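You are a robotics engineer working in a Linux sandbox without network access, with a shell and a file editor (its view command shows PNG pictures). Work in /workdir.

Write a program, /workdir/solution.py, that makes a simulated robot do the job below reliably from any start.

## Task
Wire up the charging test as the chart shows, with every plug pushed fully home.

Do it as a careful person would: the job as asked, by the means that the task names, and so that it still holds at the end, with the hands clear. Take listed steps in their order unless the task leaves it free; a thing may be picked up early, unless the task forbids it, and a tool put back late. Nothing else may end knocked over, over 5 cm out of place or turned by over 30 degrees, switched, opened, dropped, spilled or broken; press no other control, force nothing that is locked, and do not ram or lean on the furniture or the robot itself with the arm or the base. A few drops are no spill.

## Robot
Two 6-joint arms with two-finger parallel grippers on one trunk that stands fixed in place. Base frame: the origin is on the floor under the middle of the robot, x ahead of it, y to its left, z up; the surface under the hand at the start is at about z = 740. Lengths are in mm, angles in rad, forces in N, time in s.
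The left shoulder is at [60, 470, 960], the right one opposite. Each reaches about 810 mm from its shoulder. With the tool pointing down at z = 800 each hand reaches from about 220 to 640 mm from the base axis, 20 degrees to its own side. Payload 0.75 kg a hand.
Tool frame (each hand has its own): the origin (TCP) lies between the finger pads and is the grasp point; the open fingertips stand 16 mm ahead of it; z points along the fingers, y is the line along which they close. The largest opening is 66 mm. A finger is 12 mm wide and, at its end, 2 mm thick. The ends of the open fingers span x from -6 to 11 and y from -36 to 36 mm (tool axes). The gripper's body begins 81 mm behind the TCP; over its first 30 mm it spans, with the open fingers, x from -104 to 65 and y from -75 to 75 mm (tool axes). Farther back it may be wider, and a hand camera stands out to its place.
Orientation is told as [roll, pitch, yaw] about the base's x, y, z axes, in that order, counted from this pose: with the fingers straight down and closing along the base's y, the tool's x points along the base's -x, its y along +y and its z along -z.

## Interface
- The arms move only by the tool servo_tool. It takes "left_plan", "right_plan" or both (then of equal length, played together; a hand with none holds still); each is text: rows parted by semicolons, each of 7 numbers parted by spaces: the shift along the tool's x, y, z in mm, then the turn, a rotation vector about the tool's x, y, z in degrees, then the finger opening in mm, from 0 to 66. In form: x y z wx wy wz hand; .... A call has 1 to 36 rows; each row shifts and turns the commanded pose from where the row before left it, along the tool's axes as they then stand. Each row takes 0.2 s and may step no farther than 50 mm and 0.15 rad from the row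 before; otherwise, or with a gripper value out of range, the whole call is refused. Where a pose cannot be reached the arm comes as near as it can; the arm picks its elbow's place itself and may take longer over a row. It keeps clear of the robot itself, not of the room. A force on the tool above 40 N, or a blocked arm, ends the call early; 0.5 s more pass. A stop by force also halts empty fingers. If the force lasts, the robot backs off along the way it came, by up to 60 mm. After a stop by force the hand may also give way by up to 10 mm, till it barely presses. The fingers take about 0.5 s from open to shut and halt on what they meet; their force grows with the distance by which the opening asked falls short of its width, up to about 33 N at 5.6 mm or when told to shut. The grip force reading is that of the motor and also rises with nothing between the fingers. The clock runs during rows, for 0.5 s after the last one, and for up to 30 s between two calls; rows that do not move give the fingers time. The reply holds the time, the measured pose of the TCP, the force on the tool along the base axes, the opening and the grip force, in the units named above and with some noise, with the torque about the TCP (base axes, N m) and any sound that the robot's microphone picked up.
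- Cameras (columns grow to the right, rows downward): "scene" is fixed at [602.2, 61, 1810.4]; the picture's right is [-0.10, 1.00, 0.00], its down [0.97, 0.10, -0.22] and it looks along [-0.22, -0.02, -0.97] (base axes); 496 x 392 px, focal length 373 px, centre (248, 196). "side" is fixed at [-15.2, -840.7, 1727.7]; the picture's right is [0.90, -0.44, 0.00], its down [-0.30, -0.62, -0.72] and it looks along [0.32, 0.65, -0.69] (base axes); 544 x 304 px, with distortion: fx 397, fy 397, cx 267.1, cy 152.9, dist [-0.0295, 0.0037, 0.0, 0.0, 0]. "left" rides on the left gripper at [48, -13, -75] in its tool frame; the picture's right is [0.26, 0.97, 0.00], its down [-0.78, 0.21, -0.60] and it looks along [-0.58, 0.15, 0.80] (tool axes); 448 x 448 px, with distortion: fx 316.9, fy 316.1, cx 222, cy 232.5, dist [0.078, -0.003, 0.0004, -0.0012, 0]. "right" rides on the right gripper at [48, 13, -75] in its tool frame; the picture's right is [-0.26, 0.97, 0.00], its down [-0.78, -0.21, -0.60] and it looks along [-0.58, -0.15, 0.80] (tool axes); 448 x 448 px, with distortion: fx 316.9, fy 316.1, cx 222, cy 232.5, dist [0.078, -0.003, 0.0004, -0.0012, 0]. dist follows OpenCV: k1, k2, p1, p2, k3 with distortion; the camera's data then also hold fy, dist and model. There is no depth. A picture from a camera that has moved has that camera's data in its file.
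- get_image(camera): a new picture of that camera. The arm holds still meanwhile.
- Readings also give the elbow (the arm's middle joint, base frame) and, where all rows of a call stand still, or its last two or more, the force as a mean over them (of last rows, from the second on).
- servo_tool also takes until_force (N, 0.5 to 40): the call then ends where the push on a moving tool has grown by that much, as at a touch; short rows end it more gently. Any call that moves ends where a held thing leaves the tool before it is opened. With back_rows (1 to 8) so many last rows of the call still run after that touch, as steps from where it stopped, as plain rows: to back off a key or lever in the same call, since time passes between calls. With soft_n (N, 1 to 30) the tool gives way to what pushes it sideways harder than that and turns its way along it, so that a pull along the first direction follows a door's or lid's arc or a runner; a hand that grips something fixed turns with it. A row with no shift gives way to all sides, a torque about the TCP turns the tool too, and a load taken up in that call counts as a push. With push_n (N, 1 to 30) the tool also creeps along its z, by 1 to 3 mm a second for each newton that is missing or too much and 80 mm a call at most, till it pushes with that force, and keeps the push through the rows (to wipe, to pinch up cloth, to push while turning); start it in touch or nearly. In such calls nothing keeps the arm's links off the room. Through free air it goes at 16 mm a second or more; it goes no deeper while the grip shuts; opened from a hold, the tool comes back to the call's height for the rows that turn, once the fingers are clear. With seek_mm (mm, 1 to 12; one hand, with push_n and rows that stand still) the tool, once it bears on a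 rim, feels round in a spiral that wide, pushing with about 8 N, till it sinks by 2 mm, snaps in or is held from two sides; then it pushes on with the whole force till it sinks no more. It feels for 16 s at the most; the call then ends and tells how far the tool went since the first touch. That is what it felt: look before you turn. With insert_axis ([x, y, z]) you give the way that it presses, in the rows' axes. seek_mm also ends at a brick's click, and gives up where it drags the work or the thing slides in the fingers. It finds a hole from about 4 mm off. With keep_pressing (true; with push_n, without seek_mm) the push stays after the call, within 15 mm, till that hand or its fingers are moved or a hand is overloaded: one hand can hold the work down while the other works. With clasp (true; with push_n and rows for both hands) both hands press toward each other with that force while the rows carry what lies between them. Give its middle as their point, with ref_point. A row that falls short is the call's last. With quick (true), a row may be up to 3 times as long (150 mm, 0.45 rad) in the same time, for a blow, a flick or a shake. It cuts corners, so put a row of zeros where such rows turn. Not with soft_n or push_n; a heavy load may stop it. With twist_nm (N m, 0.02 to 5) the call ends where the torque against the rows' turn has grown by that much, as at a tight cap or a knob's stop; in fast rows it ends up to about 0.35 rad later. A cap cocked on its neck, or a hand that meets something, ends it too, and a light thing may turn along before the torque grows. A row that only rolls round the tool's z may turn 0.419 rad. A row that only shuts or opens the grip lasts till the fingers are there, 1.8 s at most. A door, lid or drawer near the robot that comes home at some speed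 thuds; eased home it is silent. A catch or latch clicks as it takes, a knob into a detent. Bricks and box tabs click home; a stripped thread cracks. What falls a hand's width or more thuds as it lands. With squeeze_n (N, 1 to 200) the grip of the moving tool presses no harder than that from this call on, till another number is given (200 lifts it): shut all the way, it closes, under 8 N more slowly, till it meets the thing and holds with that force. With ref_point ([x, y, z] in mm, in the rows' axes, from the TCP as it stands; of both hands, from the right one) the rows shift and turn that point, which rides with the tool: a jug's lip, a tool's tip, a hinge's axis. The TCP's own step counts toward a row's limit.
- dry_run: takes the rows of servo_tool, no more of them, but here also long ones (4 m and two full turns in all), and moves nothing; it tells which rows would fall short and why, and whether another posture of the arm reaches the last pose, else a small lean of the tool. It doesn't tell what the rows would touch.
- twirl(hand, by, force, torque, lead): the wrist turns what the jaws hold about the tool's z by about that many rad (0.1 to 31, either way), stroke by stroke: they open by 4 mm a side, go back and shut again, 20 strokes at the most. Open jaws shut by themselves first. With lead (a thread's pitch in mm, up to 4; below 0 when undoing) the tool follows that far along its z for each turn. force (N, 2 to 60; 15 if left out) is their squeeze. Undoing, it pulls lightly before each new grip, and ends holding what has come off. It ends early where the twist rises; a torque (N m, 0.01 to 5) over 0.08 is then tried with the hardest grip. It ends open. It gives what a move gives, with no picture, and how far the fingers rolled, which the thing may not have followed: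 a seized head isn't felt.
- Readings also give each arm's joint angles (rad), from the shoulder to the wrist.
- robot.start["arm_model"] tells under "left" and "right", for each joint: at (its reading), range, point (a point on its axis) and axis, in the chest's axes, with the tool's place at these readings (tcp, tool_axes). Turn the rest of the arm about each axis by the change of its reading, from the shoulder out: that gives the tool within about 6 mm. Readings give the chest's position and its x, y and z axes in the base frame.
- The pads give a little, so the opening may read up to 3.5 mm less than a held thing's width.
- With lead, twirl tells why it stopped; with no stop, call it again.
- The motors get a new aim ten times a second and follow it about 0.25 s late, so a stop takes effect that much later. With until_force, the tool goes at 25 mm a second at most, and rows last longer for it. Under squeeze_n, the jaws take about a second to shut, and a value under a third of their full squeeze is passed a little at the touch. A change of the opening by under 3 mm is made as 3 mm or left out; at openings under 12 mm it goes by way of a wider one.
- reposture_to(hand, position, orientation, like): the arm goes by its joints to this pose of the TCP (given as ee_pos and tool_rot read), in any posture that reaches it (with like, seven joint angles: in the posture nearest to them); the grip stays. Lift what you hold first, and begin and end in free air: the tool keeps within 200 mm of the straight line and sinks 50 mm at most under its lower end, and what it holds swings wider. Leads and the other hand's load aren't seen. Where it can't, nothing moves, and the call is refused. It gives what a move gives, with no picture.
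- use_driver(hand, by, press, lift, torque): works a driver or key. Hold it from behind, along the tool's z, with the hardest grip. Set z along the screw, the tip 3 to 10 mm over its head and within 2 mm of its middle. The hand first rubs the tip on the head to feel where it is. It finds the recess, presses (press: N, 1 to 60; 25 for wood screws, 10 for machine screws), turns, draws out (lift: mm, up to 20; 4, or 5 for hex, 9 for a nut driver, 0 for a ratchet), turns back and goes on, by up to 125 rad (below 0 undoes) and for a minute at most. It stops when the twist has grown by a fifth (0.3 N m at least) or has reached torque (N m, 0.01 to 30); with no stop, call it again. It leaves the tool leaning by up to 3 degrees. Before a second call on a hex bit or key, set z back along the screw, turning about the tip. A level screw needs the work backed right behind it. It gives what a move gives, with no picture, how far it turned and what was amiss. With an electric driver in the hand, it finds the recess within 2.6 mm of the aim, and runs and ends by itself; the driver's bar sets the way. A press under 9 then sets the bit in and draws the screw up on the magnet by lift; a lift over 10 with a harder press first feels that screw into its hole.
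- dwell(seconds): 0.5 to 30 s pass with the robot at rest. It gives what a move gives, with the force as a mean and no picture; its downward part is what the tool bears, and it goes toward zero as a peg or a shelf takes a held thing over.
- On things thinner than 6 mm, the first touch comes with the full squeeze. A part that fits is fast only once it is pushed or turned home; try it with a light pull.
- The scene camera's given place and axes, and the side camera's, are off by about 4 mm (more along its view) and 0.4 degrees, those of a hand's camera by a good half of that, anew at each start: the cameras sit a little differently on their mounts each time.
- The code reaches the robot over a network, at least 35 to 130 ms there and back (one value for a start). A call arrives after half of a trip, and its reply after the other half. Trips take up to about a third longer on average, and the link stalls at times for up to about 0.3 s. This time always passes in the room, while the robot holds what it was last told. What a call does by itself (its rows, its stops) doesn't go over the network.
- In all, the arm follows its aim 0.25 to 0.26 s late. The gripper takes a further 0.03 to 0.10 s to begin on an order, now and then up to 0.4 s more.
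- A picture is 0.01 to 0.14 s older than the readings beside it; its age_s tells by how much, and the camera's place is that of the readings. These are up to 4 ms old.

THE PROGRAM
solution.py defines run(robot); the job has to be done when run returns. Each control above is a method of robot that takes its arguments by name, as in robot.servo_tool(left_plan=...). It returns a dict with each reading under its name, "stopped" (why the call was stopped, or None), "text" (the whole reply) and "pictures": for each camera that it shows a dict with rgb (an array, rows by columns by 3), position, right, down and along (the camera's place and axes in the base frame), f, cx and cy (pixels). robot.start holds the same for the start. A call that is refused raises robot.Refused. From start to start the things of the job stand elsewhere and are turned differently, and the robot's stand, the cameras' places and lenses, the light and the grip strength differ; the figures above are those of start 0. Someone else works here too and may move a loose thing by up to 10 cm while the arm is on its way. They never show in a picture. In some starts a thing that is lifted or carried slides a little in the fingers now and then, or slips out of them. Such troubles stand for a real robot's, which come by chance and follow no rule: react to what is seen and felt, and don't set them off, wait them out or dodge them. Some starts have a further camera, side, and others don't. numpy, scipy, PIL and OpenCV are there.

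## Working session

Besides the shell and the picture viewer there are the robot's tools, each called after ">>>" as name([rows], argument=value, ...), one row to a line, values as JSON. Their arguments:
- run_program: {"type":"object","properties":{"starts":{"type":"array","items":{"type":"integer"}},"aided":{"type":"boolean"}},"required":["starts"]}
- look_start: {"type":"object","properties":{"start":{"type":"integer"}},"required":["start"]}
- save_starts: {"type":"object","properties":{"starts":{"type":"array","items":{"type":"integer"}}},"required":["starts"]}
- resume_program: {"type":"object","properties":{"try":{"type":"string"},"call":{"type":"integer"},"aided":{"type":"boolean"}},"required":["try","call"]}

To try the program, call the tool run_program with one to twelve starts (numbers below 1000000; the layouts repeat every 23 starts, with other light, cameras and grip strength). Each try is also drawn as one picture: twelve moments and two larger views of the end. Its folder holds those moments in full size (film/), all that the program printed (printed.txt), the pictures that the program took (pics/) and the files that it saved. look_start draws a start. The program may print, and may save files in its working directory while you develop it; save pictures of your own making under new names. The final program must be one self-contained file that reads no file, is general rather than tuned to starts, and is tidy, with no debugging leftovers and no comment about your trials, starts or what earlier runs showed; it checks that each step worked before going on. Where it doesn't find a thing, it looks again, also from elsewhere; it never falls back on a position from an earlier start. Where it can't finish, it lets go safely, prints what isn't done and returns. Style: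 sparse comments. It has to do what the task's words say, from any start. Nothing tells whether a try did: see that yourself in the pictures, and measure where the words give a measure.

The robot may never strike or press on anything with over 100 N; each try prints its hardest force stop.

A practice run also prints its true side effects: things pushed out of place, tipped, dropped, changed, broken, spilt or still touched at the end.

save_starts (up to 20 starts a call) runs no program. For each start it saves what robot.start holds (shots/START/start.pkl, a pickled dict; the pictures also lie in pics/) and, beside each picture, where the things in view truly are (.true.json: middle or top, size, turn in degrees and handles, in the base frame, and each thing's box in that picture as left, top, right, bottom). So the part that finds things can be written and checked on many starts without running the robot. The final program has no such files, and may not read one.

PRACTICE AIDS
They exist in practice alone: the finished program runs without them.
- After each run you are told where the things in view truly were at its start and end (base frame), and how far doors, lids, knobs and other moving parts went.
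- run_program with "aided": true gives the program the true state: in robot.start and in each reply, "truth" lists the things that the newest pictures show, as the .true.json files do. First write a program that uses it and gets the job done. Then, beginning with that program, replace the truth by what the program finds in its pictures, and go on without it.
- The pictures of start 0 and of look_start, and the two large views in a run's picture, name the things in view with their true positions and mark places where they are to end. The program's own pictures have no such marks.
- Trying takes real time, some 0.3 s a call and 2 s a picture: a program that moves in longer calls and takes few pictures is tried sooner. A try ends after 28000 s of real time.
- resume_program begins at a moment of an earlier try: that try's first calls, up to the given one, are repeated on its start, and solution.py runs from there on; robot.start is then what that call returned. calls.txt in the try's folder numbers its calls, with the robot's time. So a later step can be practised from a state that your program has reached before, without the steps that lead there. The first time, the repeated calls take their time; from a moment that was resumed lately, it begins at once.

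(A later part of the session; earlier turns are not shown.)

View /workdir/v/m.jpg

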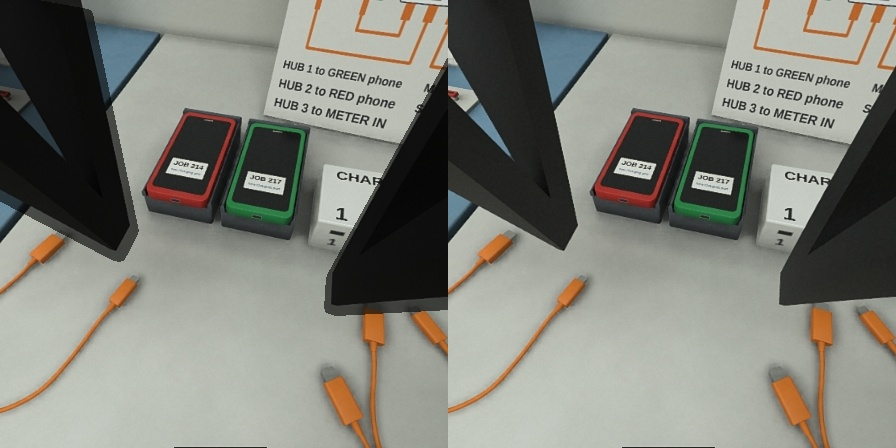

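```bash
cd /workdir && ls && cat mk.sh && wc -l src/* && cat src/a_base.py src/b_view.py
```

```text
cal1.py
cal2.py
cal3.py
cal4.py
dim.pkl
e1.py
e2.py
e3.py
fits.pkl
lib0.py
mk.sh
mont.py
pics
rep.py
runs
shots
solution.py
src
st.py
start0
t1.py
t2.py
t3.py
tools.py
v
vis0.py
#!/bin/bash
cd /workdir; cat $(for f in "$@"; do echo src/$f*.py; done) src/dbg.py > solution.py; python3 -c "import solution"
  209 src/a_base.py
  207 src/b_view.py
  327 src/c_arm.py
   25 src/dbg.py
   53 src/x1.py
   83 src/x2.py
   48 src/x3.py
   92 src/x4.py
 1044 total
"""Wires up the charging test with two soft arms, guided by the hand cameras.

Lengths are in mm. Poses are (position, rotation matrix) in the bench frame: the origin lies on the
bench top under the front faces of the devices, x points into the sockets, y to the left, z up.
"""
import itertools
import math

import cv2
import numpy as np
from scipy.spatial.transform import Rotation

HANDS = ("left", "right")
EX, EY, EZ = np.eye(3)
TOOL_DOWN = np.diag([-1.0, 1.0, -1.0])


class Trouble(Exception):
    """A step did not work and may be tried again."""


# ---------------------------------------------------------------- geometry

def rod(v):
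    return cv2.Rodrigues(np.array(v, float))[0]


def unrod(R):
    return Rotation.from_matrix(R).as_rotvec()


def norm(v):
    return np.linalg.norm(v, axis=-1)


def unit(v):
    return v / np.maximum(norm(v), 1e-9)[..., None]


def wrap(a):
    return (a + math.pi) % (2 * math.pi) - math.pi


def turn(yaw):
    return rod(EZ * yaw)


def heading(R):
    return math.atan2(R[1, 0], R[0, 0])


def nearest_rotation(M):
    u, _, v = np.linalg.svd(np.array(M, float))
    return u @ v


def chain(a, b):
    return a[0] + a[1] @ b[0], a[1] @ b[1]


def inverse(a):
    return -a[1].T @ a[0], a[1].T


def shifted(a, d):
    return a[0] + d, a[1]


def nudged(a, d):
    return a[0] + d[:3], rod(d[3:]) @ a[1]


def gap(a, b):
    """The shift and turn that take pose b to pose a."""
    return np.r_[a[0] - b[0], unrod(a[1] @ b[1].T)]


def lean(tilt, yaw=0.0):
    """Tool orientation with the fingers leaning forward by tilt degrees."""
    return turn(yaw) @ rod(-EY * math.radians(tilt)) @ TOOL_DOWN


def spread(mm, deg):
    return np.r_[np.broadcast_to(mm, 3), np.radians(np.broadcast_to(deg, 3))]


def pairs(*v):
    return np.array(v, float).reshape(-1, 2)


def oval(a, b, ra, rb, n=12, first=0, last=360):
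    t = np.radians(np.linspace(first, last, n, endpoint=abs(last - first) < 360))
    return np.c_[a + ra * np.cos(t), b + rb * np.sin(t)]


def oblong(a, b, ra, rb):
    return pairs(a - ra, b - rb, a + ra, b - rb, a + ra, b + rb, a - ra, b + rb)


# ---------------------------------------------------------------- the equipment

SOCKET_Z = 36.0
PHONES = {"red": 255.0, "green": 163.0, "yellow": -318.0}
# name: plug that fits, y, number of the phone (0 for the screwed-down boxes)
SOCKETS = {
    "HUB 1": ("wide", 80.0, 0), "HUB 2": ("wide", 40.0, 0), "HUB 3": ("wide", 0.05, 0),
    "HUB IN": ("round", -39.9, 0), "SUPPLY OUT": ("round", -119.85, 0),
    "METER IN": ("narrow", -197.8, 0), "METER OUT": ("wide", -237.85, 0),
    "RED phone": ("narrow", 255.0, 1), "GREEN phone": ("narrow", 163.0, 2), "YELLOW phone": ("narrow", -318.0, 3),
}
CHART = [("HUB 1", "GREEN phone"), ("HUB 2", "RED phone"), ("HUB 3", "METER IN"),
         ("METER OUT", "YELLOW phone"), ("SUPPLY OUT", "HUB IN")]
# kind: half sizes of the body, radii of its long and end edges, length of the metal nose
PLUGS = {"wide": (np.array([15.0, 8.5, 4.5]), (2.3, 0.6), 9.0),
         "narrow": (np.array([13.5, 6.5, 4.0]), (2.0, 0.5), 7.0),
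         "round": (np.array([15.0, 5.5, 5.5]), (3.6, 1.2), 10.0)}
# depth, y, half width, height
BOXES = [(84, 20, 82, 50), (120, -120, 37, 60), (84, -218, 42, 50)] + [(155, y, 38, 41) for y in PHONES.values()]
SOLIDS = np.array([[[1.0, y - w, -1], [d, y + w, h - 0.8]] for d, y, w, h in BOXES])
# silhouette of a finger in the tool frame; y counts from its gripping face
FINGER = np.array([[14.77, 15.97, -16.5], [8.24, 2.06, 15.67], [8.24, -0.03, 15.67],
                   [-1.44, -0.15, 15.42], [-13.55, 3.25, -17.96]])
PINCH = np.array([3.4, 0.0, 15.55])

DARK = -np.ones(3) / 3
HUE = {"red": np.array([1, -0.5, -0.5]), "green": np.array([-0.6, 1, -0.4]),
       "yellow": np.array([0.6, 0.4, -1]), "blue": np.array([-0.8, -0.2, 1])}
# advance and outlines of the printed characters, 141 units high
GLYPHS = {
    "1": (114, [pairs(13, 0, 108, 0, 108, 21, 76, 21, 76, 141, 49, 141, 14, 118, 14, 96, 48, 117, 48, 21, 13, 21)]),
    "2": (114, [pairs(7, 0, 106, 0, 106, 23, 40, 23, 49, 35, 90, 71, 103, 96, 100, 123, 82, 140, 56, 143, 27, 136,
                      8, 103, 37, 101, 43, 116, 57, 121, 71, 116, 75, 102, 69, 87, 23, 43, 7, 20)]),
    "3": (114, [pairs(5, 38, 20, 8, 56, -2, 93, 8, 107, 39, 98, 61, 73, 72, 95, 84, 103, 106, 90, 133, 56, 143,
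                      22, 133, 7, 104, 35, 102, 41, 116, 55, 121, 70, 116, 74, 102, 68, 88, 41, 83, 41, 60,
                      71, 55, 78, 41, 72, 25, 56, 20, 41, 26, 33, 41)]),
    "I": (57, [pairs(14, 0, 43, 0, 43, 141, 14, 141)]),
    "N": (148, [pairs(14, 0, 40, 0, 39, 107, 100, 0, 134, 0, 134, 141, 108, 141, 109, 33, 47, 141, 14, 141)]),
    "O": (159, [oval(80, 70.5, 72.5, 74, 14), oval(80, 70.5, 42, 50.5)[::-1]]),
    "U": (148, [np.r_[oval(74, 54, 62, 57, 7, 180, 360), pairs(135, 141, 106, 141),
                      oval(74, 54, 32, 33, 5, 360, 180), pairs(42, 141, 12, 141)]]),
    "T": (125, [pairs(48, 0, 77, 0, 77, 118, 123, 118, 123, 141, 2, 141, 2, 118, 48, 118)]),
}


def word(text, middle, base, height, width):
    at, out = -sum(GLYPHS[c][0] for c in text) / 2, []
    for c in text:
        out += [(g + [at, 0]) * [width / 141, height / 141] + [middle, base] for g in GLYPHS[c][1]]
        at += GLYPHS[c][0]
    return out


class Landmarks:
    """Points along the printed and coloured edges of the devices, with the colour step across each."""

    def __init__(self):
        self.rows = []
        light = np.array([0.7, 0.3, 0])
        mouths = {"wide": (6.75, 2.94), "narrow": (4.59, 1.6)}
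        for kind, y, part in SOCKETS.values():
            z = SOCKET_Z - (0.2 if part else 0)
            mouth = oval(-y, z, 3.37, 3.37) if kind == "round" else oblong(-y, z, *mouths[kind])
            self.front([mouth], DARK, part, x=0.25 if part else 0, weight=2)
        for name in ("1", "2", "3", "IN"):
            y = SOCKETS["HUB " + name][1]
            self.front(word(name, -y - 0.21, 12.4, 11.62, 11.8), DARK)
            self.top(word(name, -y - 0.3, 6.64, 15.41, 15.61), 50, DARK)
        self.front(word("OUT", 119.7, 12.7, 11.04, 10.92), DARK)
        self.top(word("OUT", 119.83, 8.91, 11.08, 10.83), 60.05, DARK)
        self.top([oblong(119.83, 58.65, 25.28, 15.63)], 60.05, -DARK)
        self.top([oblong(217.81, 41.74, 28.39, 11.34)], 50.05, -DARK)
        self.front(word("IN", 197.78, 12.3, 11.79, 11.79) + word("OUT", 237.73, 12.67, 11.07, 10.9), light)
        self.top(word("IN", 197.77, 6.13, 16.27, 15.78) + word("OUT", 237.85, 8.58, 11.66, 10.87), 50.05, light)
        self.front([pairs(179, 0, 204, 0), pairs(232, 0, 257, 0)], HUE["blue"], weight=0.5)
        for part, (colour, y) in enumerate(PHONES.items(), 1):
            self.front([pairs(-y - 36, 0, -y + 36, 0)], DARK, x=2.92, weight=0.5)
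            self.front([pairs(-y - 26, 29.62, -y + 26, 29.62)], HUE[colour], part, x=0.25, weight=0.5)
            self.top([oblong(-y, 73.71, 30.72, 64.85)], 42.88, -HUE[colour], part, weight=0.5)
            self.top([oblong(-y, 44.32, 22.23, 13.5)], 43.1, -DARK, part)
        rows = np.array(self.rows)
        self.point, self.tangent, self.facing, self.step = np.split(rows[:, :12], 4, axis=1)
        self.part, self.weight = rows[:, 12].astype(int), rows[:, 13]

    def front(self, shapes, step, part=0, x=0.0, weight=1.0):
        for g in shapes:
            self.add(np.c_[np.full(len(g), x), -g[:, 0], g[:, 1]], [*-EX, *step, part, weight])

    def top(self, shapes, z, step, part=0, weight=1.0):
        for g in shapes:
            self.add(np.c_[g[:, 1], -g[:, 0], np.full(len(g), z)], [*EZ, *step, part, weight])

    def add(self, corners, tail):
        for a, b in zip(corners, corners[1:] if len(corners) == 2 else np.roll(corners, -1, 0)):
            length = norm(b - a)
            count = int(min(max(2, round(length / 1.6) - 1), length ** 0.62 + 1))
            for u in np.linspace(1 / length, 1 - 1 / length, count) if length > 2.6 else [0.5]:
                self.rows.append([*(a + u * (b - a)), *((b - a) / length), *tail])

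    def placed(self, phones):
        """Points and tangents with each phone shifted and turned in its cradle."""
        point, tangent = self.point.copy(), self.tangent.copy()
        for part, (y, (dx, dy, yaw)) in enumerate(zip(PHONES.values(), phones), 1):
            i, R = self.part == part, turn(yaw)
            point[i] = (point[i] - EY * y) @ R.T + [dx, y + dy, 0]
            tangent[i] = tangent[i] @ R.T
        return point, tangent


MARKS = Landmarks()


# ---------------------------------------------------------------- pictures

class View:
    """One picture with the pose of its camera (axes: right, down, along)."""

    def __init__(self, picture):
        self.rgb = np.ascontiguousarray(picture["rgb"])
        self.soft = cv2.GaussianBlur(self.rgb.astype(np.float32), (0, 0), 0.7)
        self.focal = np.array([picture["f"], picture.get("fy", picture["f"])])
        self.centre = np.array([picture["cx"], picture["cy"]]) - 0.5
        self.dist = np.array(picture.get("dist", np.zeros(5)), float)
        axes = np.array([picture["right"], picture["down"], picture["along"]]).T
        self.pose = self.given = np.array(picture["position"], float), nearest_rotation(axes)
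        self.size = np.array(self.rgb.shape[1::-1])
        self.free = np.ones(self.rgb.shape[:2], np.uint8)

    def pixels(self, local):
        depth = np.maximum(local[..., 2], 1e-3)
        x, y = local[..., 0] / depth, local[..., 1] / depth
        k1, k2, p1, p2 = self.dist[:4]
        r = np.minimum(x * x + y * y, 2.5)
        k = 1 + k1 * r + k2 * r * r
        bent = [x * k + 2 * p1 * x * y + p2 * (r + 2 * x * x), y * k + p1 * (r + 2 * y * y) + 2 * p2 * x * y]
        return np.clip(np.stack(bent, -1) * self.focal + self.centre, -1e4, 1e4)

    def project(self, points):
        return self.pixels((points - self.pose[0]) @ self.pose[1])

    def slopes(self, points):
        """Pixels per mm that each point moves: points by picture axes by space axes."""
        here = self.project(points)
        return np.stack([(self.project(points + 0.05 * a) - here) / 0.05 for a in np.eye(3)], -1)

    def shows(self, uv):
        ok = (uv > 3).all(-1) & (uv < self.size - 4).all(-1)
        i = np.where(ok[..., None], uv, 0).round().astype(int)
        return ok & (self.free[i[..., 1], i[..., 0]] > 0)

    def sample(self, uv, image):
        uv = uv.astype(np.float32)
        return cv2.remap(image, uv[..., 0], uv[..., 1], cv2.INTER_LINEAR, borderMode=cv2.BORDER_REPLICATE)

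    def edges(self, points, tangents):
        uv = self.project(points)
        return uv, unit(self.project(points + 0.2 * tangents) - uv)[:, ::-1] * [1, -1]

    def cover(self, points, margin):
        """Marks the part of the picture behind a convex solid as unusable."""
        hull = cv2.convexHull(self.project(points).round().astype(np.int32))
        cv2.fillConvexPoly(self.free, hull, 0)
        cv2.polylines(self.free, [hull], True, 0, 2 * margin + 1)

    def seek(self, uv, normals, steps, reach, image=None):
        """Offset along each normal to the best matching edge, and a weight from that edge's contrast."""
        along = np.arange(-reach - 1, reach + 1.01, 0.5)
        grid = uv[:, None] + normals[:, None] * along[None, :, None]
        side = (normals[:, ::-1] * [1, -1])[:, None]
        values = sum(self.sample(grid + side * a, self.soft if image is None else image) for a in (-0.8, 0, 0.8)) / 3
        rise = np.einsum("nkc,nc->nk", values[:, 2:] - values[:, :-2], steps)
        rise /= 25 + values.max((1, 2))[:, None]
        along, mid = along[2:-2], rise[:, 1:-1]
        peak = (mid >= rise[:, 2:]) & (mid > rise[:, :-2])
        score = np.where(peak, np.minimum(mid, 0.12 + 0.2 * mid) * np.exp(-0.5 * (along / (0.7 * reach + 0.5)) ** 2), -1)
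        i, row = score.argmax(1), np.arange(len(uv))
        a, b, c = rise[row, i], rise[row, i + 1], rise[row, i + 2]
        offset = along[i] + 0.25 * np.clip((a - c) / np.minimum(a - 2 * b + c, -1e-6), -1, 1)
        return offset, np.where(score.max(1) > 0, np.clip((b - 0.02) / 0.06, 0, 1), 0)

    def gradients(self, image=None):
        image = cv2.GaussianBlur(self.soft if image is None else image, (0, 0), 1.0)
        level = 8 * (cv2.dilate(image.max(2), np.ones((7, 7))) + 25)[..., None]
        gx, gy = cv2.Sobel(image, -1, 1, 0) / level, cv2.Sobel(image, -1, 0, 1) / level
        gain = self.free / (0.03 + np.sqrt((gx * gx + gy * gy).max(2)))
        return cv2.GaussianBlur(np.concatenate([gx, gy], 2) * gain[..., None], (0, 0), 0.8)

    def slide(self, uv, normals, steps, reach, rolls=(0,), zooms=(1,), image=None):
        """The edge points after the shift, roll and zoom that match the picture best."""
        pad, middle, stride = reach + 60, uv.mean(0), 2 if reach > 12 else 1
        field = np.pad(self.gradients(image), ((pad, pad), (pad, pad), (0, 0)))
        some = np.linspace(0, len(uv) - 1, min(len(uv), 300)).astype(int)
        weights = np.c_[normals[:, :1] * steps, normals[:, 1:] * steps][some].astype(np.float32)
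        best = (-np.inf, uv)
        for roll, zoom in itertools.product(rolls, zooms):
            moved = (uv - middle) @ turn(roll)[:2, :2].T * zoom + middle
            cells = np.clip(moved[some].round().astype(int), -50, self.size + 50) + pad
            total = sum(field[y - reach:y + reach + 1:stride, x - reach:x + reach + 1:stride] @ w
                        for (x, y), w in zip(cells, weights))
            at = np.unravel_index(total.argmax(), total.shape)
            if total[at] > best[0]:
                best = total[at], moved + np.array(at[::-1]) * stride - reach
        return best[1]


def hidden(points, eye, solids=SOLIDS):
    ray = eye - points
    ray = np.where(np.abs(ray) < 1e-6, 1e-6, ray)[:, None]
    a, b = (solids[None, :, 0] - points[:, None]) / ray, (solids[None, :, 1] - points[:, None]) / ray
    enter, leave = np.minimum(a, b).max(2), np.maximum(a, b).min(2)
    return ((enter < leave) & (enter > 0) & (enter < 1)).any(1)


def robust(weights, errors, reach):
    return weights / (1 + (errors / (0.25 * reach)) ** 2) ** 1.5


def fit_pose(view, outline, pose, doubt, reaches, image=None, noise=0.7):
    """Moves a rigid thing till its outline lies on the picture's edges.

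    outline(pose) gives points, tangents and colour steps; doubt is the covariance of the given pose.
    Returns the pose, its covariance and the share of the outline that was found.
    """
    first, prior = pose, np.linalg.inv(doubt)
    for reach in reaches:
        points, tangents, steps = outline(pose)
        uv, normals = view.edges(points, tangents)
        ok = view.shows(uv)
        if ok.sum() < 6:
            return first, doubt, 0.0
        offset, weight = view.seek(uv[ok], normals[ok], steps[ok], reach, image)
        pull = np.einsum("nk,nkj->nj", normals[ok], view.slopes(points[ok]))
        J, error = np.c_[pull, np.cross(points[ok] - pose[0], pull)], offset
        for _ in range(4):
            w = robust(weight, error, reach + 1) / noise ** 2
            H = J.T @ (J * w[:, None]) + prior
            d = np.linalg.solve(H, J.T @ (w * offset) - prior @ gap(pose, first))
            error = offset - J @ d
        pose = nudged(pose, d)
    return pose, np.linalg.inv(H), float(((np.abs(error) < 1.0) & (weight > 0.2)).mean())


def finger_outline(width):
    points, tangents = [], []
    for side in (1, -1):
        corners = (FINGER + EY * width / 2) * [1, side, 1]
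        for a, b, count in ((0, 1, 14), (2, 3, 8), (3, 4, 14)):
            points += [corners[a] + u * (corners[b] - corners[a]) for u in np.linspace(0.15, 0.85, count)]
            tangents += [unit(corners[b] - corners[a]) * side] * count
    return np.array(points), np.array(tangents)


def finger_solids(width):
    whole = np.r_[FINGER[1:4], [[19.5, 26, -40], [-22, 5.5, -42], [-22, 26, -42], [22, 5, -40]]]
    return [(whole + EY * width / 2) * [1, side, 1] for side in (1, -1)]


def find_mount(view, mount, width):
    """The hand camera's pose in the tool frame, from where it sees the fingers."""
    points, tangents = finger_outline(width)
    steps = np.tile(DARK, (len(points), 1))
    view.pose = mount
    uv, normals = view.edges(points, tangents)
    goal = view.slide(uv, normals, steps, 40, zooms=np.arange(0.88, 1.13, 0.015))
    shift = np.zeros(3)
    for _ in range(3):
        error = goal - view.project(points + shift)
        shift += np.linalg.lstsq(view.slopes(points + shift).reshape(-1, 3), error.ravel(), rcond=None)[0]
    pose, _, share = fit_pose(view, lambda p: ((points - PINCH) @ p[1].T + p[0], tangents @ p[1].T, steps),
                              (PINCH + shift, np.eye(3)), np.diag(spread(3, 0.25) ** 2), (5, 3, 2, 2))
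    return chain(shifted(inverse(pose), PINCH), mount), share


def orange(image):
    return np.minimum(image[..., 0] - image[..., 1], 1.3 * (image[..., 1] - image[..., 2]))


def plug_corners(kind, pose, grow=0.0):
    signs = np.array(list(itertools.product((-1, 1), repeat=3)))
    return (signs * (PLUGS[kind][0] + grow)) @ pose[1].T + pose[0]


def plug_outline(view, kind, pose):
    """Points along the silhouette of a plug's body, with tangents such that the normals point inward."""
    half, radii, _ = PLUGS[kind]
    eye, points, tangents = (view.pose[0] - pose[0]) @ pose[1], [], []
    for axis, sa, sb in itertools.product(range(3), (-1, 1), (-1, 1)):
        a, b, t, radius = (axis + 1) % 3, (axis + 2) % 3, np.eye(3)[axis], radii[axis > 0]
        core, span = half - radius, half[axis] - (radii[0] if axis else 1.5)
        if (sa * eye[a] > core[a]) != (sb * eye[b] > core[b]):
            p = core * (sa * np.eye(3)[a] + sb * np.eye(3)[b])
            t = t * np.sign(np.cross(p - eye, t) @ p)
            for u in np.linspace(-span, span, (16, 14, 4)[axis]):
                points.append(p + radius * unit(np.cross(p - eye, t)) + u * t)
                tangents.append(t)
    points, tangents = np.array(points), np.array(tangents)
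    stub = np.array([[[-half[0] - 8, -3.6, -3.6], [-half[0] - 0.1, 3.6, 3.6]], [[-half[0] - 30, -3, -5], [-half[0] - 8, 3, 2]]])
    ok = ~hidden(points, eye, stub)
    return points[ok] @ pose[1].T + pose[0], tangents[ok] @ pose[1].T


def fit_plug(view, kind, pose, doubt, reaches, search=0):
    image = -view.soft.mean(2, keepdims=True) if kind == "round" else np.clip(orange(view.soft), 0, None)[..., None]
    image = np.dstack([image, view.soft.max(2), view.soft.max(2)])

    def outline(pose):
        points, tangents = plug_outline(view, kind, pose)
        return points, tangents, np.tile(EX, (len(points), 1))

    if search:
        points, tangents, steps = outline(pose)
        uv, normals = view.edges(points, tangents)
        goal = view.slide(uv, normals, steps, search, rolls=np.radians([-12, -6, 0, 6, 12]), image=image)
        J = view.slopes(points)
        J = np.concatenate([J, np.cross((points - pose[0])[:, None], J)], 2).reshape(-1, 6)
        pose = nudged(pose, np.linalg.solve(J.T @ J / 10 + np.linalg.inv(doubt), J.T @ (goal - uv).ravel() / 10))
    return fit_pose(view, outline, pose, doubt, reaches, image)
```

```bash
cd /workdir && cat src/c_arm.py src/dbg.py
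```

```text
# ---------------------------------------------------------------- the robot

class Linkage:
    """Kinematics of one arm in the base frame: two links and a ball wrist."""
    JOINTS = [0, 1, 3, 4, 5, 6]

    def __init__(self, model, chest):
        at, points, axes, self.limits = (np.array(model[k])[self.JOINTS] for k in ("at", "point", "axis", "range"))
        self.shoulder, self.spin = chest + points[1], np.sign(axes[0, 2])
        self.axes = np.array([self.spin * EZ, EY, EY, self.spin * EZ, EY, self.spin * EZ])
        self.links = np.zeros((6, 3))
        self.links[1] = (points[2] - points[1]) @ turn(self.spin * at[0]) @ rod(EY * at[1]) * [1, 0, 1]
        self.links[[2, 4], 2] = norm(points[4] - points[2]), norm(model["tcp"] - points[4])

    def unfold(self, q):
        p, R, points, axes = self.shoulder, np.eye(3), [], []
        for axis, link, angle in zip(self.axes, self.links, q):
            points.append(p)
            axes.append(R @ axis)
            R = R @ rod(axis * angle)
            p = p + R @ link
        return (p, R), np.array(points), np.array(axes)

    def forward(self, q):
        return self.unfold(q)[0]

    def levers(self, q):
        pose, points, axes = self.unfold(q)
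        return np.cross(axes, pose[0] - points)

    def postures(self, pose):
        """The joint angles that reach the pose, with the wrist bent either way."""
        upper, fore, hand = norm(self.links[[1, 2, 4]])
        w = pose[0] - hand * pose[1][:, 2] - self.shoulder
        bend = math.atan2(self.links[1, 0], self.links[1, 2])
        elbow = math.acos(np.clip((w @ w - upper ** 2 - fore ** 2) / (2 * upper * fore), -1, 1))
        swing = math.atan2(w[1], w[0])
        dip = math.atan2(norm(w[:2]), w[2]) - math.atan2(fore * math.sin(elbow), upper + fore * math.cos(elbow))
        M = (turn(swing) @ rod(EY * (dip + elbow))).T @ pose[1]
        q = np.array([swing, dip - bend, elbow + bend, math.atan2(M[1, 2], M[0, 2]),
                      math.acos(np.clip(M[2, 2], -1, 1)), math.atan2(M[2, 1], -M[2, 0])])
        q[[0, 3, 5]] *= self.spin
        return [q, wrap(q * [1, 1, 1, 1, -1, 1] + [0, 0, 0, math.pi, 0, math.pi])]

    def room(self, q):
        """How far a posture is from joint limits, a stretched elbow and a straight wrist."""
        return min((q - self.limits[:, 0]).min(), (self.limits[:, 1] - q).min(), q[2] - 0.35, abs(q[4]) - 0.04)


class Arm:
    """Moves one arm along true poses, leading each joint by its friction."""
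    PLAY = np.array([5.0, 13.0, 7.0, 3.0, 5.0, 7.0]) / 1000
    STIFFNESS = np.array([80.0, 225.0, 225.0, 47.0, 78.0, 10.0])

    def __init__(self, cell, name, start):
        self.cell, self.name, self.side = cell, name, 1 if name == "left" else -1
        self.links, self.q = Linkage(start["arm_model"][name], np.array(start["chest position"])), np.zeros(6)
        self.read(start)
        self.aim, self.load, self.opening = self.q, np.zeros(6), min(self.width, 66.0)
        self.lead = np.array([-self.PLAY, self.PLAY])
        self.mount = chain(inverse(self.links.forward(self.q)), View(start["pictures"][name]).given)

    def read(self, reply):
        get = lambda key: np.array(reply[f"{self.name}_{key}"], float)
        pose = get("ee_pos"), Rotation.from_euler("xyz", get("tool_rot")).as_matrix() @ TOOL_DOWN
        angles = get("joint angles")[Linkage.JOINTS]
        before, self.q = self.q, min(self.links.postures(pose), key=lambda q: norm(q - angles))
        self.width, self.force = float(get("width")), get("contact_force")
        return np.abs(self.q - before).max()

    def pose(self):
        return self.cell.belief.tool(self, self.q)

    def postures(self, pose):
        return self.cell.belief.postures(self, pose)

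    def line(self, poses, step=35.0, q=None):
        """Joint angles along straight lines through the poses."""
        q = self.q if q is None else q
        here, path = self.cell.belief.tool(self, q), []
        for pose in poses:
            d = gap(pose, here)
            count = max(1, math.ceil(max(norm(d[:3]) / step, norm(d[3:]) / 0.11)))
            for i in range(1, count + 1):
                options = [q + wrap(p - q) for p in self.postures(nudged(here, d * i / count))]
                q = min(options, key=lambda p: norm(p - q))
                path.append(q)
            here = pose
        return path

    def ease(self, poses, q=None):
        """The least room that the joints have on the straight way through the poses."""
        return min(map(self.links.room, self.line(poses, 25.0, q)))

    def move(self, *poses, step=35.0, opening=None, rest=0, push=None, ramp=1, learn=True, **options):
        """Follows the poses; push is a force in N that the tool builds up over the first ramp rows."""
        start, path = self.q, self.line(poses, step)
        path += path[-1:] * (ramp - len(path))
        load = np.zeros(6)
        if push is not None:
            load = self.links.levers(path[-1]) @ (self.cell.belief.bench()[1] @ push) / self.STIFFNESS / 1000
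        last, lead, way, aims = start, self.aim - self.load - start, np.zeros(6), []
        for i, q in enumerate(path, 1):
            moving = np.abs(q - last) > 0.0003
            way = np.where(moving, np.sign(q - last), way)
            lead = np.where(way > 0, self.lead[1], np.where(way < 0, self.lead[0], np.clip(lead, *self.lead)))
            last = np.where(moving, q, last)
            aims.append(q + lead + self.load + (load - self.load) * min(1, i / ramp))
        learn, self.load = learn and not (self.load.any() or load.any()), load
        reply = self.send(aims, opening, rest, **options)
        if learn and not reply["stopped"]:
            self.learn(way, self.q - start)
        return reply

    def learn(self, way, travel):
        """Notes how far each joint's aim has to lead it in either direction."""
        for j in np.flatnonzero(way):
            edge = int(way[j] > 0)
            change = self.aim[j] - self.q[j] - self.lead[edge, j]
            far = abs(travel[j]) > 0.03
            self.lead[edge, j] += (0.7 if far else 0.4) * change
            self.lead[1 - edge, j] += (0.5 if far else 0.15) * change
        middle, play = self.lead.mean(0), np.diff(self.lead, axis=0)[0] / 2
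        play = np.clip(play, 0.3 * self.PLAY, 2 * self.PLAY)
        self.lead = np.array([middle - play, middle + play])

    def send(self, aims, opening=None, rest=0, **options):
        """Plays joint aims as rows of tool steps."""
        self.opening = self.opening if opening is None else opening
        here, rows = self.links.forward(self.aim), []
        for aim in aims:
            goal = self.links.forward(aim)
            d = gap(goal, here)
            count = max(1, math.ceil(max(norm(d[:3]) / 48, norm(d[3:]) / 0.14)))
            for i in range(count):
                R = nudged(here, d * i / count)[1]
                rows.append([*(R.T @ d[:3] / count), *np.degrees(R.T @ d[3:] / count), self.opening])
            here, self.aim = goal, aim
        rows += [[0] * 6 + [self.opening]] * rest
        for i in range(0, len(rows), 36):
            plan = "; ".join(" ".join(f"{v:.3f}" for v in row) for row in rows[i:i + 36])
            reply = self.cell.call("servo_tool", **{self.name + "_plan": plan}, **options)
            if reply["stopped"]:
                self.aim, self.load = self.q, np.zeros(6)
                break
        return reply

    def swing(self, q):
        """Goes to a posture joint by joint, through free air."""
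        position, R = self.links.forward(q)
        self.cell.call("reposture_to", hand=self.name, position=position.tolist(), like=np.insert(q, 2, 0).tolist(),
                       orientation=Rotation.from_matrix(R @ TOOL_DOWN).as_euler("xyz").tolist())
        self.aim = q

    def grip(self, opening, rest=1, **options):
        return self.send([], opening, rest, **options)

    def settle(self, pose, point=PINCH, within=0.5, tries=5, axes=(1, 1, 1)):
        """Corrects the pose till the given point of the tool is close to its place."""
        for left in range(tries, -1, -1):
            here = self.pose()
            miss = norm((pose[0] + pose[1] @ point - here[0] - here[1] @ point) * axes)
            if (miss < within and norm(gap(pose, here)[3:]) < 0.025) or not left:
                return miss
            self.move(pose)


class Belief:
    """Kalman filter for the bench, the phones, the joint offsets and the cameras."""
    ROW, PHONE, SCENE = slice(0, 4), slice(4, 13), slice(13, 19)
    OFFSET = {"left": slice(19, 25), "right": slice(37, 43)}
    MOUNT = {"left": slice(25, 31), "right": slice(43, 49)}
    FLEX = {"left": slice(31, 37), "right": slice(49, 55)}
    FLEXING = spread(0.45, 0.2)

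    def __init__(self):
        arm = np.r_[np.radians([1.2, 0.8, 0.8, 3, 2, 3]), spread(0.3, 0.25), self.FLEXING]
        self.x = np.zeros(55)
        self.doubt = np.diag(np.r_[15, 15, 5, 0.04, np.tile([1.5, 1, 0.01], 3), spread(5, 0.5), arm, arm] ** 2)

    def bench(self, x=None):
        x = self.x if x is None else x
        return x[:3], turn(x[3])

    def phones(self):
        return self.x[self.PHONE].reshape(3, 3)

    def socket(self, name):
        _, y, part = SOCKETS[name]
        dx, dy, yaw = self.phones()[part - 1] if part else np.zeros(3)
        return np.array([dx, y + dy, SOCKET_Z - (0.2 if part else 0)]), turn(yaw)

    def tool(self, arm, q, x=None):
        x = self.x if x is None else x
        pose = nudged(arm.links.forward(q + x[self.OFFSET[arm.name]]), x[self.FLEX[arm.name]])
        return chain(inverse(self.bench(x)), pose)

    def postures(self, arm, pose):
        true = arm.links.postures(nudged(chain(self.bench(), pose), -self.x[self.FLEX[arm.name]]))
        return [q - self.x[self.OFFSET[arm.name]] for q in true]

    def mount(self, arm, x=None):
        return nudged(arm.mount, (self.x if x is None else x)[self.MOUNT[arm.name]])

    def camera(self, view, arm, x):
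        if arm is None:
            return chain(inverse(self.bench(x)), nudged(view.given, x[self.SCENE]))
        return chain(self.tool(arm, arm.q, x), self.mount(arm, x))

    def travelled(self, arm, angle):
        """What a picture told about the arm's flex fades as the arm moves on."""
        i, keep = self.FLEX[arm.name], math.exp(-angle / 0.15)
        self.x[i] *= keep
        self.doubt[i] *= keep
        self.doubt[:, i] *= keep
        self.doubt[i, i] += np.diag(self.FLEXING ** 2) * (1 - keep ** 2)

    def loosen(self, part, sigma):
        i = 1 + 3 * part + np.arange(3)
        self.doubt[i, i] += np.square(sigma)

    def motion(self, view, arm):
        """How the camera's pose follows the state."""
        view.pose = self.camera(view, arm, self.x)
        own = [self.SCENE] if arm is None else [s[arm.name] for s in (self.OFFSET, self.MOUNT, self.FLEX)]
        J = np.zeros((6, len(self.x)))
        for i in np.r_[tuple([self.ROW] + own)]:
            J[:, i] = gap(self.camera(view, arm, self.x + np.eye(len(self.x))[i] * 1e-4), view.pose) / 1e-4
        return J

    def slopes(self, view, motion, points, parts):
        """How the pixels of landmarks follow the state: points by picture axes by state."""
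        pull = view.slopes(points)
        J = np.concatenate([-pull, np.cross(pull, (points - view.pose[0])[:, None])], 2) @ motion
        for part, y in enumerate(PHONES.values(), 1):
            i, j = parts == part, 1 + 3 * part
            swing = np.cross(EZ, points[i] - EY * y - [*self.phones()[part - 1, :2], 0])
            J[i, :, j:j + 2] = pull[i, :, :2]
            J[i, :, j + 2] = np.einsum("nkj,nj->nk", pull[i], swing)
        return J

    def visible(self, view):
        points, tangents = MARKS.placed(self.phones())
        uv, normals = view.edges(points, tangents)
        ray = view.pose[0] - points
        ok = view.shows(uv) & ((unit(ray) * MARKS.facing).sum(1) > 0.12) & (-ray @ view.pose[1][:, 2] > 20)
        size = view.focal[0] / norm(ray)
        ok &= (size > 0.75) | (MARKS.part > 0) | (MARKS.weight < 1) | (MARKS.step.sum(1) > 0)
        solids = SOLIDS.copy()
        solids[3:, :, 0] += self.phones()[:, :1]
        i = np.flatnonzero(ok)
        i = i[~hidden(points[i], view.pose[0], solids)]
        return i, points[i], uv[i], normals[i]

    def absorb(self, view, arm, search=False):
        """Fits the landmarks to a picture; returns the share of them that was found."""
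        first, prior = self.x.copy(), np.linalg.inv(self.doubt)
        motion = self.motion(view, arm)

        def update(J, error, weight):
            H = J.T @ (J * weight[:, None]) + prior
            return H, np.linalg.solve(H, J.T @ (weight * error) - prior @ (self.x - first))

        i, points, uv, normals = self.visible(view)
        if len(i) < 20:
            return 0.0
        J = self.slopes(view, motion, points, MARKS.part[i])
        blur = np.sqrt(np.median(np.einsum("nkj,nkj->nk", J @ self.doubt, J).max(1)))
        if blur > 3 or search:
            wide = blur > 8
            goal = view.slide(uv, normals, MARKS.step[i], int(min(3 * blur + 8, 70)),
                              np.radians([-7.5, -5, -2.5, 0, 2.5, 5, 7.5] if wide else [0]),
                              (0.92, 0.96, 1, 1.04, 1.08) if wide else (1,))
            self.x = self.x + update(J.reshape(2 * len(i), -1), (goal - uv).ravel(), np.full(2 * len(i), 1 / len(i)))[1]
        share = 0.0
        for reach in (7, 5, 4, 3, 2, 2, 1.5) if blur > 3 else (4, 3, 2, 1.5):
            motion = self.motion(view, arm)
            i, points, uv, normals = self.visible(view)
            if len(i) < 20:
                share = 0.0
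                break
            offset, weight = view.seek(uv, normals, MARKS.step[i], reach)
            J = np.einsum("nk,nkj->nj", normals, self.slopes(view, motion, points, MARKS.part[i]))
            error, trust = offset, MARKS.weight[i] * weight * min(3, 250 / len(i))
            for _ in range(3):
                H, d = update(J, offset, robust(trust, error, reach))
                error = offset - J @ d
            self.x = self.x + d
            share = float(((np.abs(error) < 0.8) & (weight > 0.2)).mean())
        log("absorb", arm and arm.name, "n", len(i), "blur %.1f share %.2f" % (blur, share))  #D
        if share > 0.45:
            self.doubt = np.linalg.inv(H)
        else:
            self.x = first
        view.pose = self.camera(view, arm, self.x)
        view.marks = i  #D
        return share


class Cell:
    """The robot with what is known about its surroundings."""

    def __init__(self, robot):
        self.robot, self.belief, self.clicks = robot, Belief(), 0
        self.arms = {name: Arm(self, name, robot.start) for name in HANDS}

    def call(self, tool, **arguments):
        reply = getattr(self.robot, tool)(**arguments)
        if "left_ee_pos" in reply:
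            for arm in self.arms.values():
                self.belief.travelled(arm, arm.read(reply))
        self.clicks += "click" in reply["text"]
        record(self, tool, arguments, reply)  #D
        return reply

    def picture(self, camera):
        return View(self.call("get_image", camera=camera)["pictures"][camera])

    def frame(self, arm, view):
        """Gives a hand's picture its pose and hides the fingers."""
        view.pose = self.belief.mount(arm)
        for solid in finger_solids(arm.width):
            view.cover(solid, 4)
        view.pose = self.belief.camera(view, arm, self.belief.x)
        return view


import pickle, time, os
np.set_printoptions(linewidth=220, suppress=True, precision=2)
REC = []
def log(*a, **k):
    with open('say.txt', 'a') as f: print('[%d]' % len(REC), *a, file=f, **k)
def record(cell, tool, arguments, reply):
    r = dict(reply); r['tool'] = tool; r['args'] = arguments; r['x'] = cell.belief.x.copy()
    r['aim'] = {h: (a.aim.copy(), a.q.copy(), a.lead.copy()) for h, a in cell.arms.items()}
    r['mount'] = {h: a.mount for h, a in cell.arms.items()}; r['width'] = {h: a.width for h, a in cell.arms.items()}; r['doubt'] = cell.belief.doubt.copy() if r['pictures'] else None
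    REC.append(r)
    odd = [l for l in reply['text'].split('\n') if not l.startswith(('left', 'right', 'chest', 'clock', 'taken', 'stops so'))]
    if odd or reply['stopped']: log('REPLY', reply['stopped'], odd)
def snap(view, name, points=None, scale=2):
    im = cv2.resize(view.rgb[..., ::-1], None, fx=scale, fy=scale, interpolation=cv2.INTER_CUBIC)
    for k, P in enumerate(points or []):
        if len(P):
            for u in view.project(np.array(P)): cv2.circle(im, tuple(int(v) for v in ((u + .5) * scale - .5) * 16), 12, [(255, 0, 255), (0, 255, 0), (255, 255, 0), (0, 0, 255)][k % 4], -1, cv2.LINE_AA, 4)
    cv2.imwrite('s_%04d_%s.jpg' % (len(REC), name), im[::-1, ::-1], [1, 88])
_run = run
def run(robot):
    try: _run(robot)
    finally:
        pickle.dump([robot.start] + REC, open('log.pkl', 'wb'))
```

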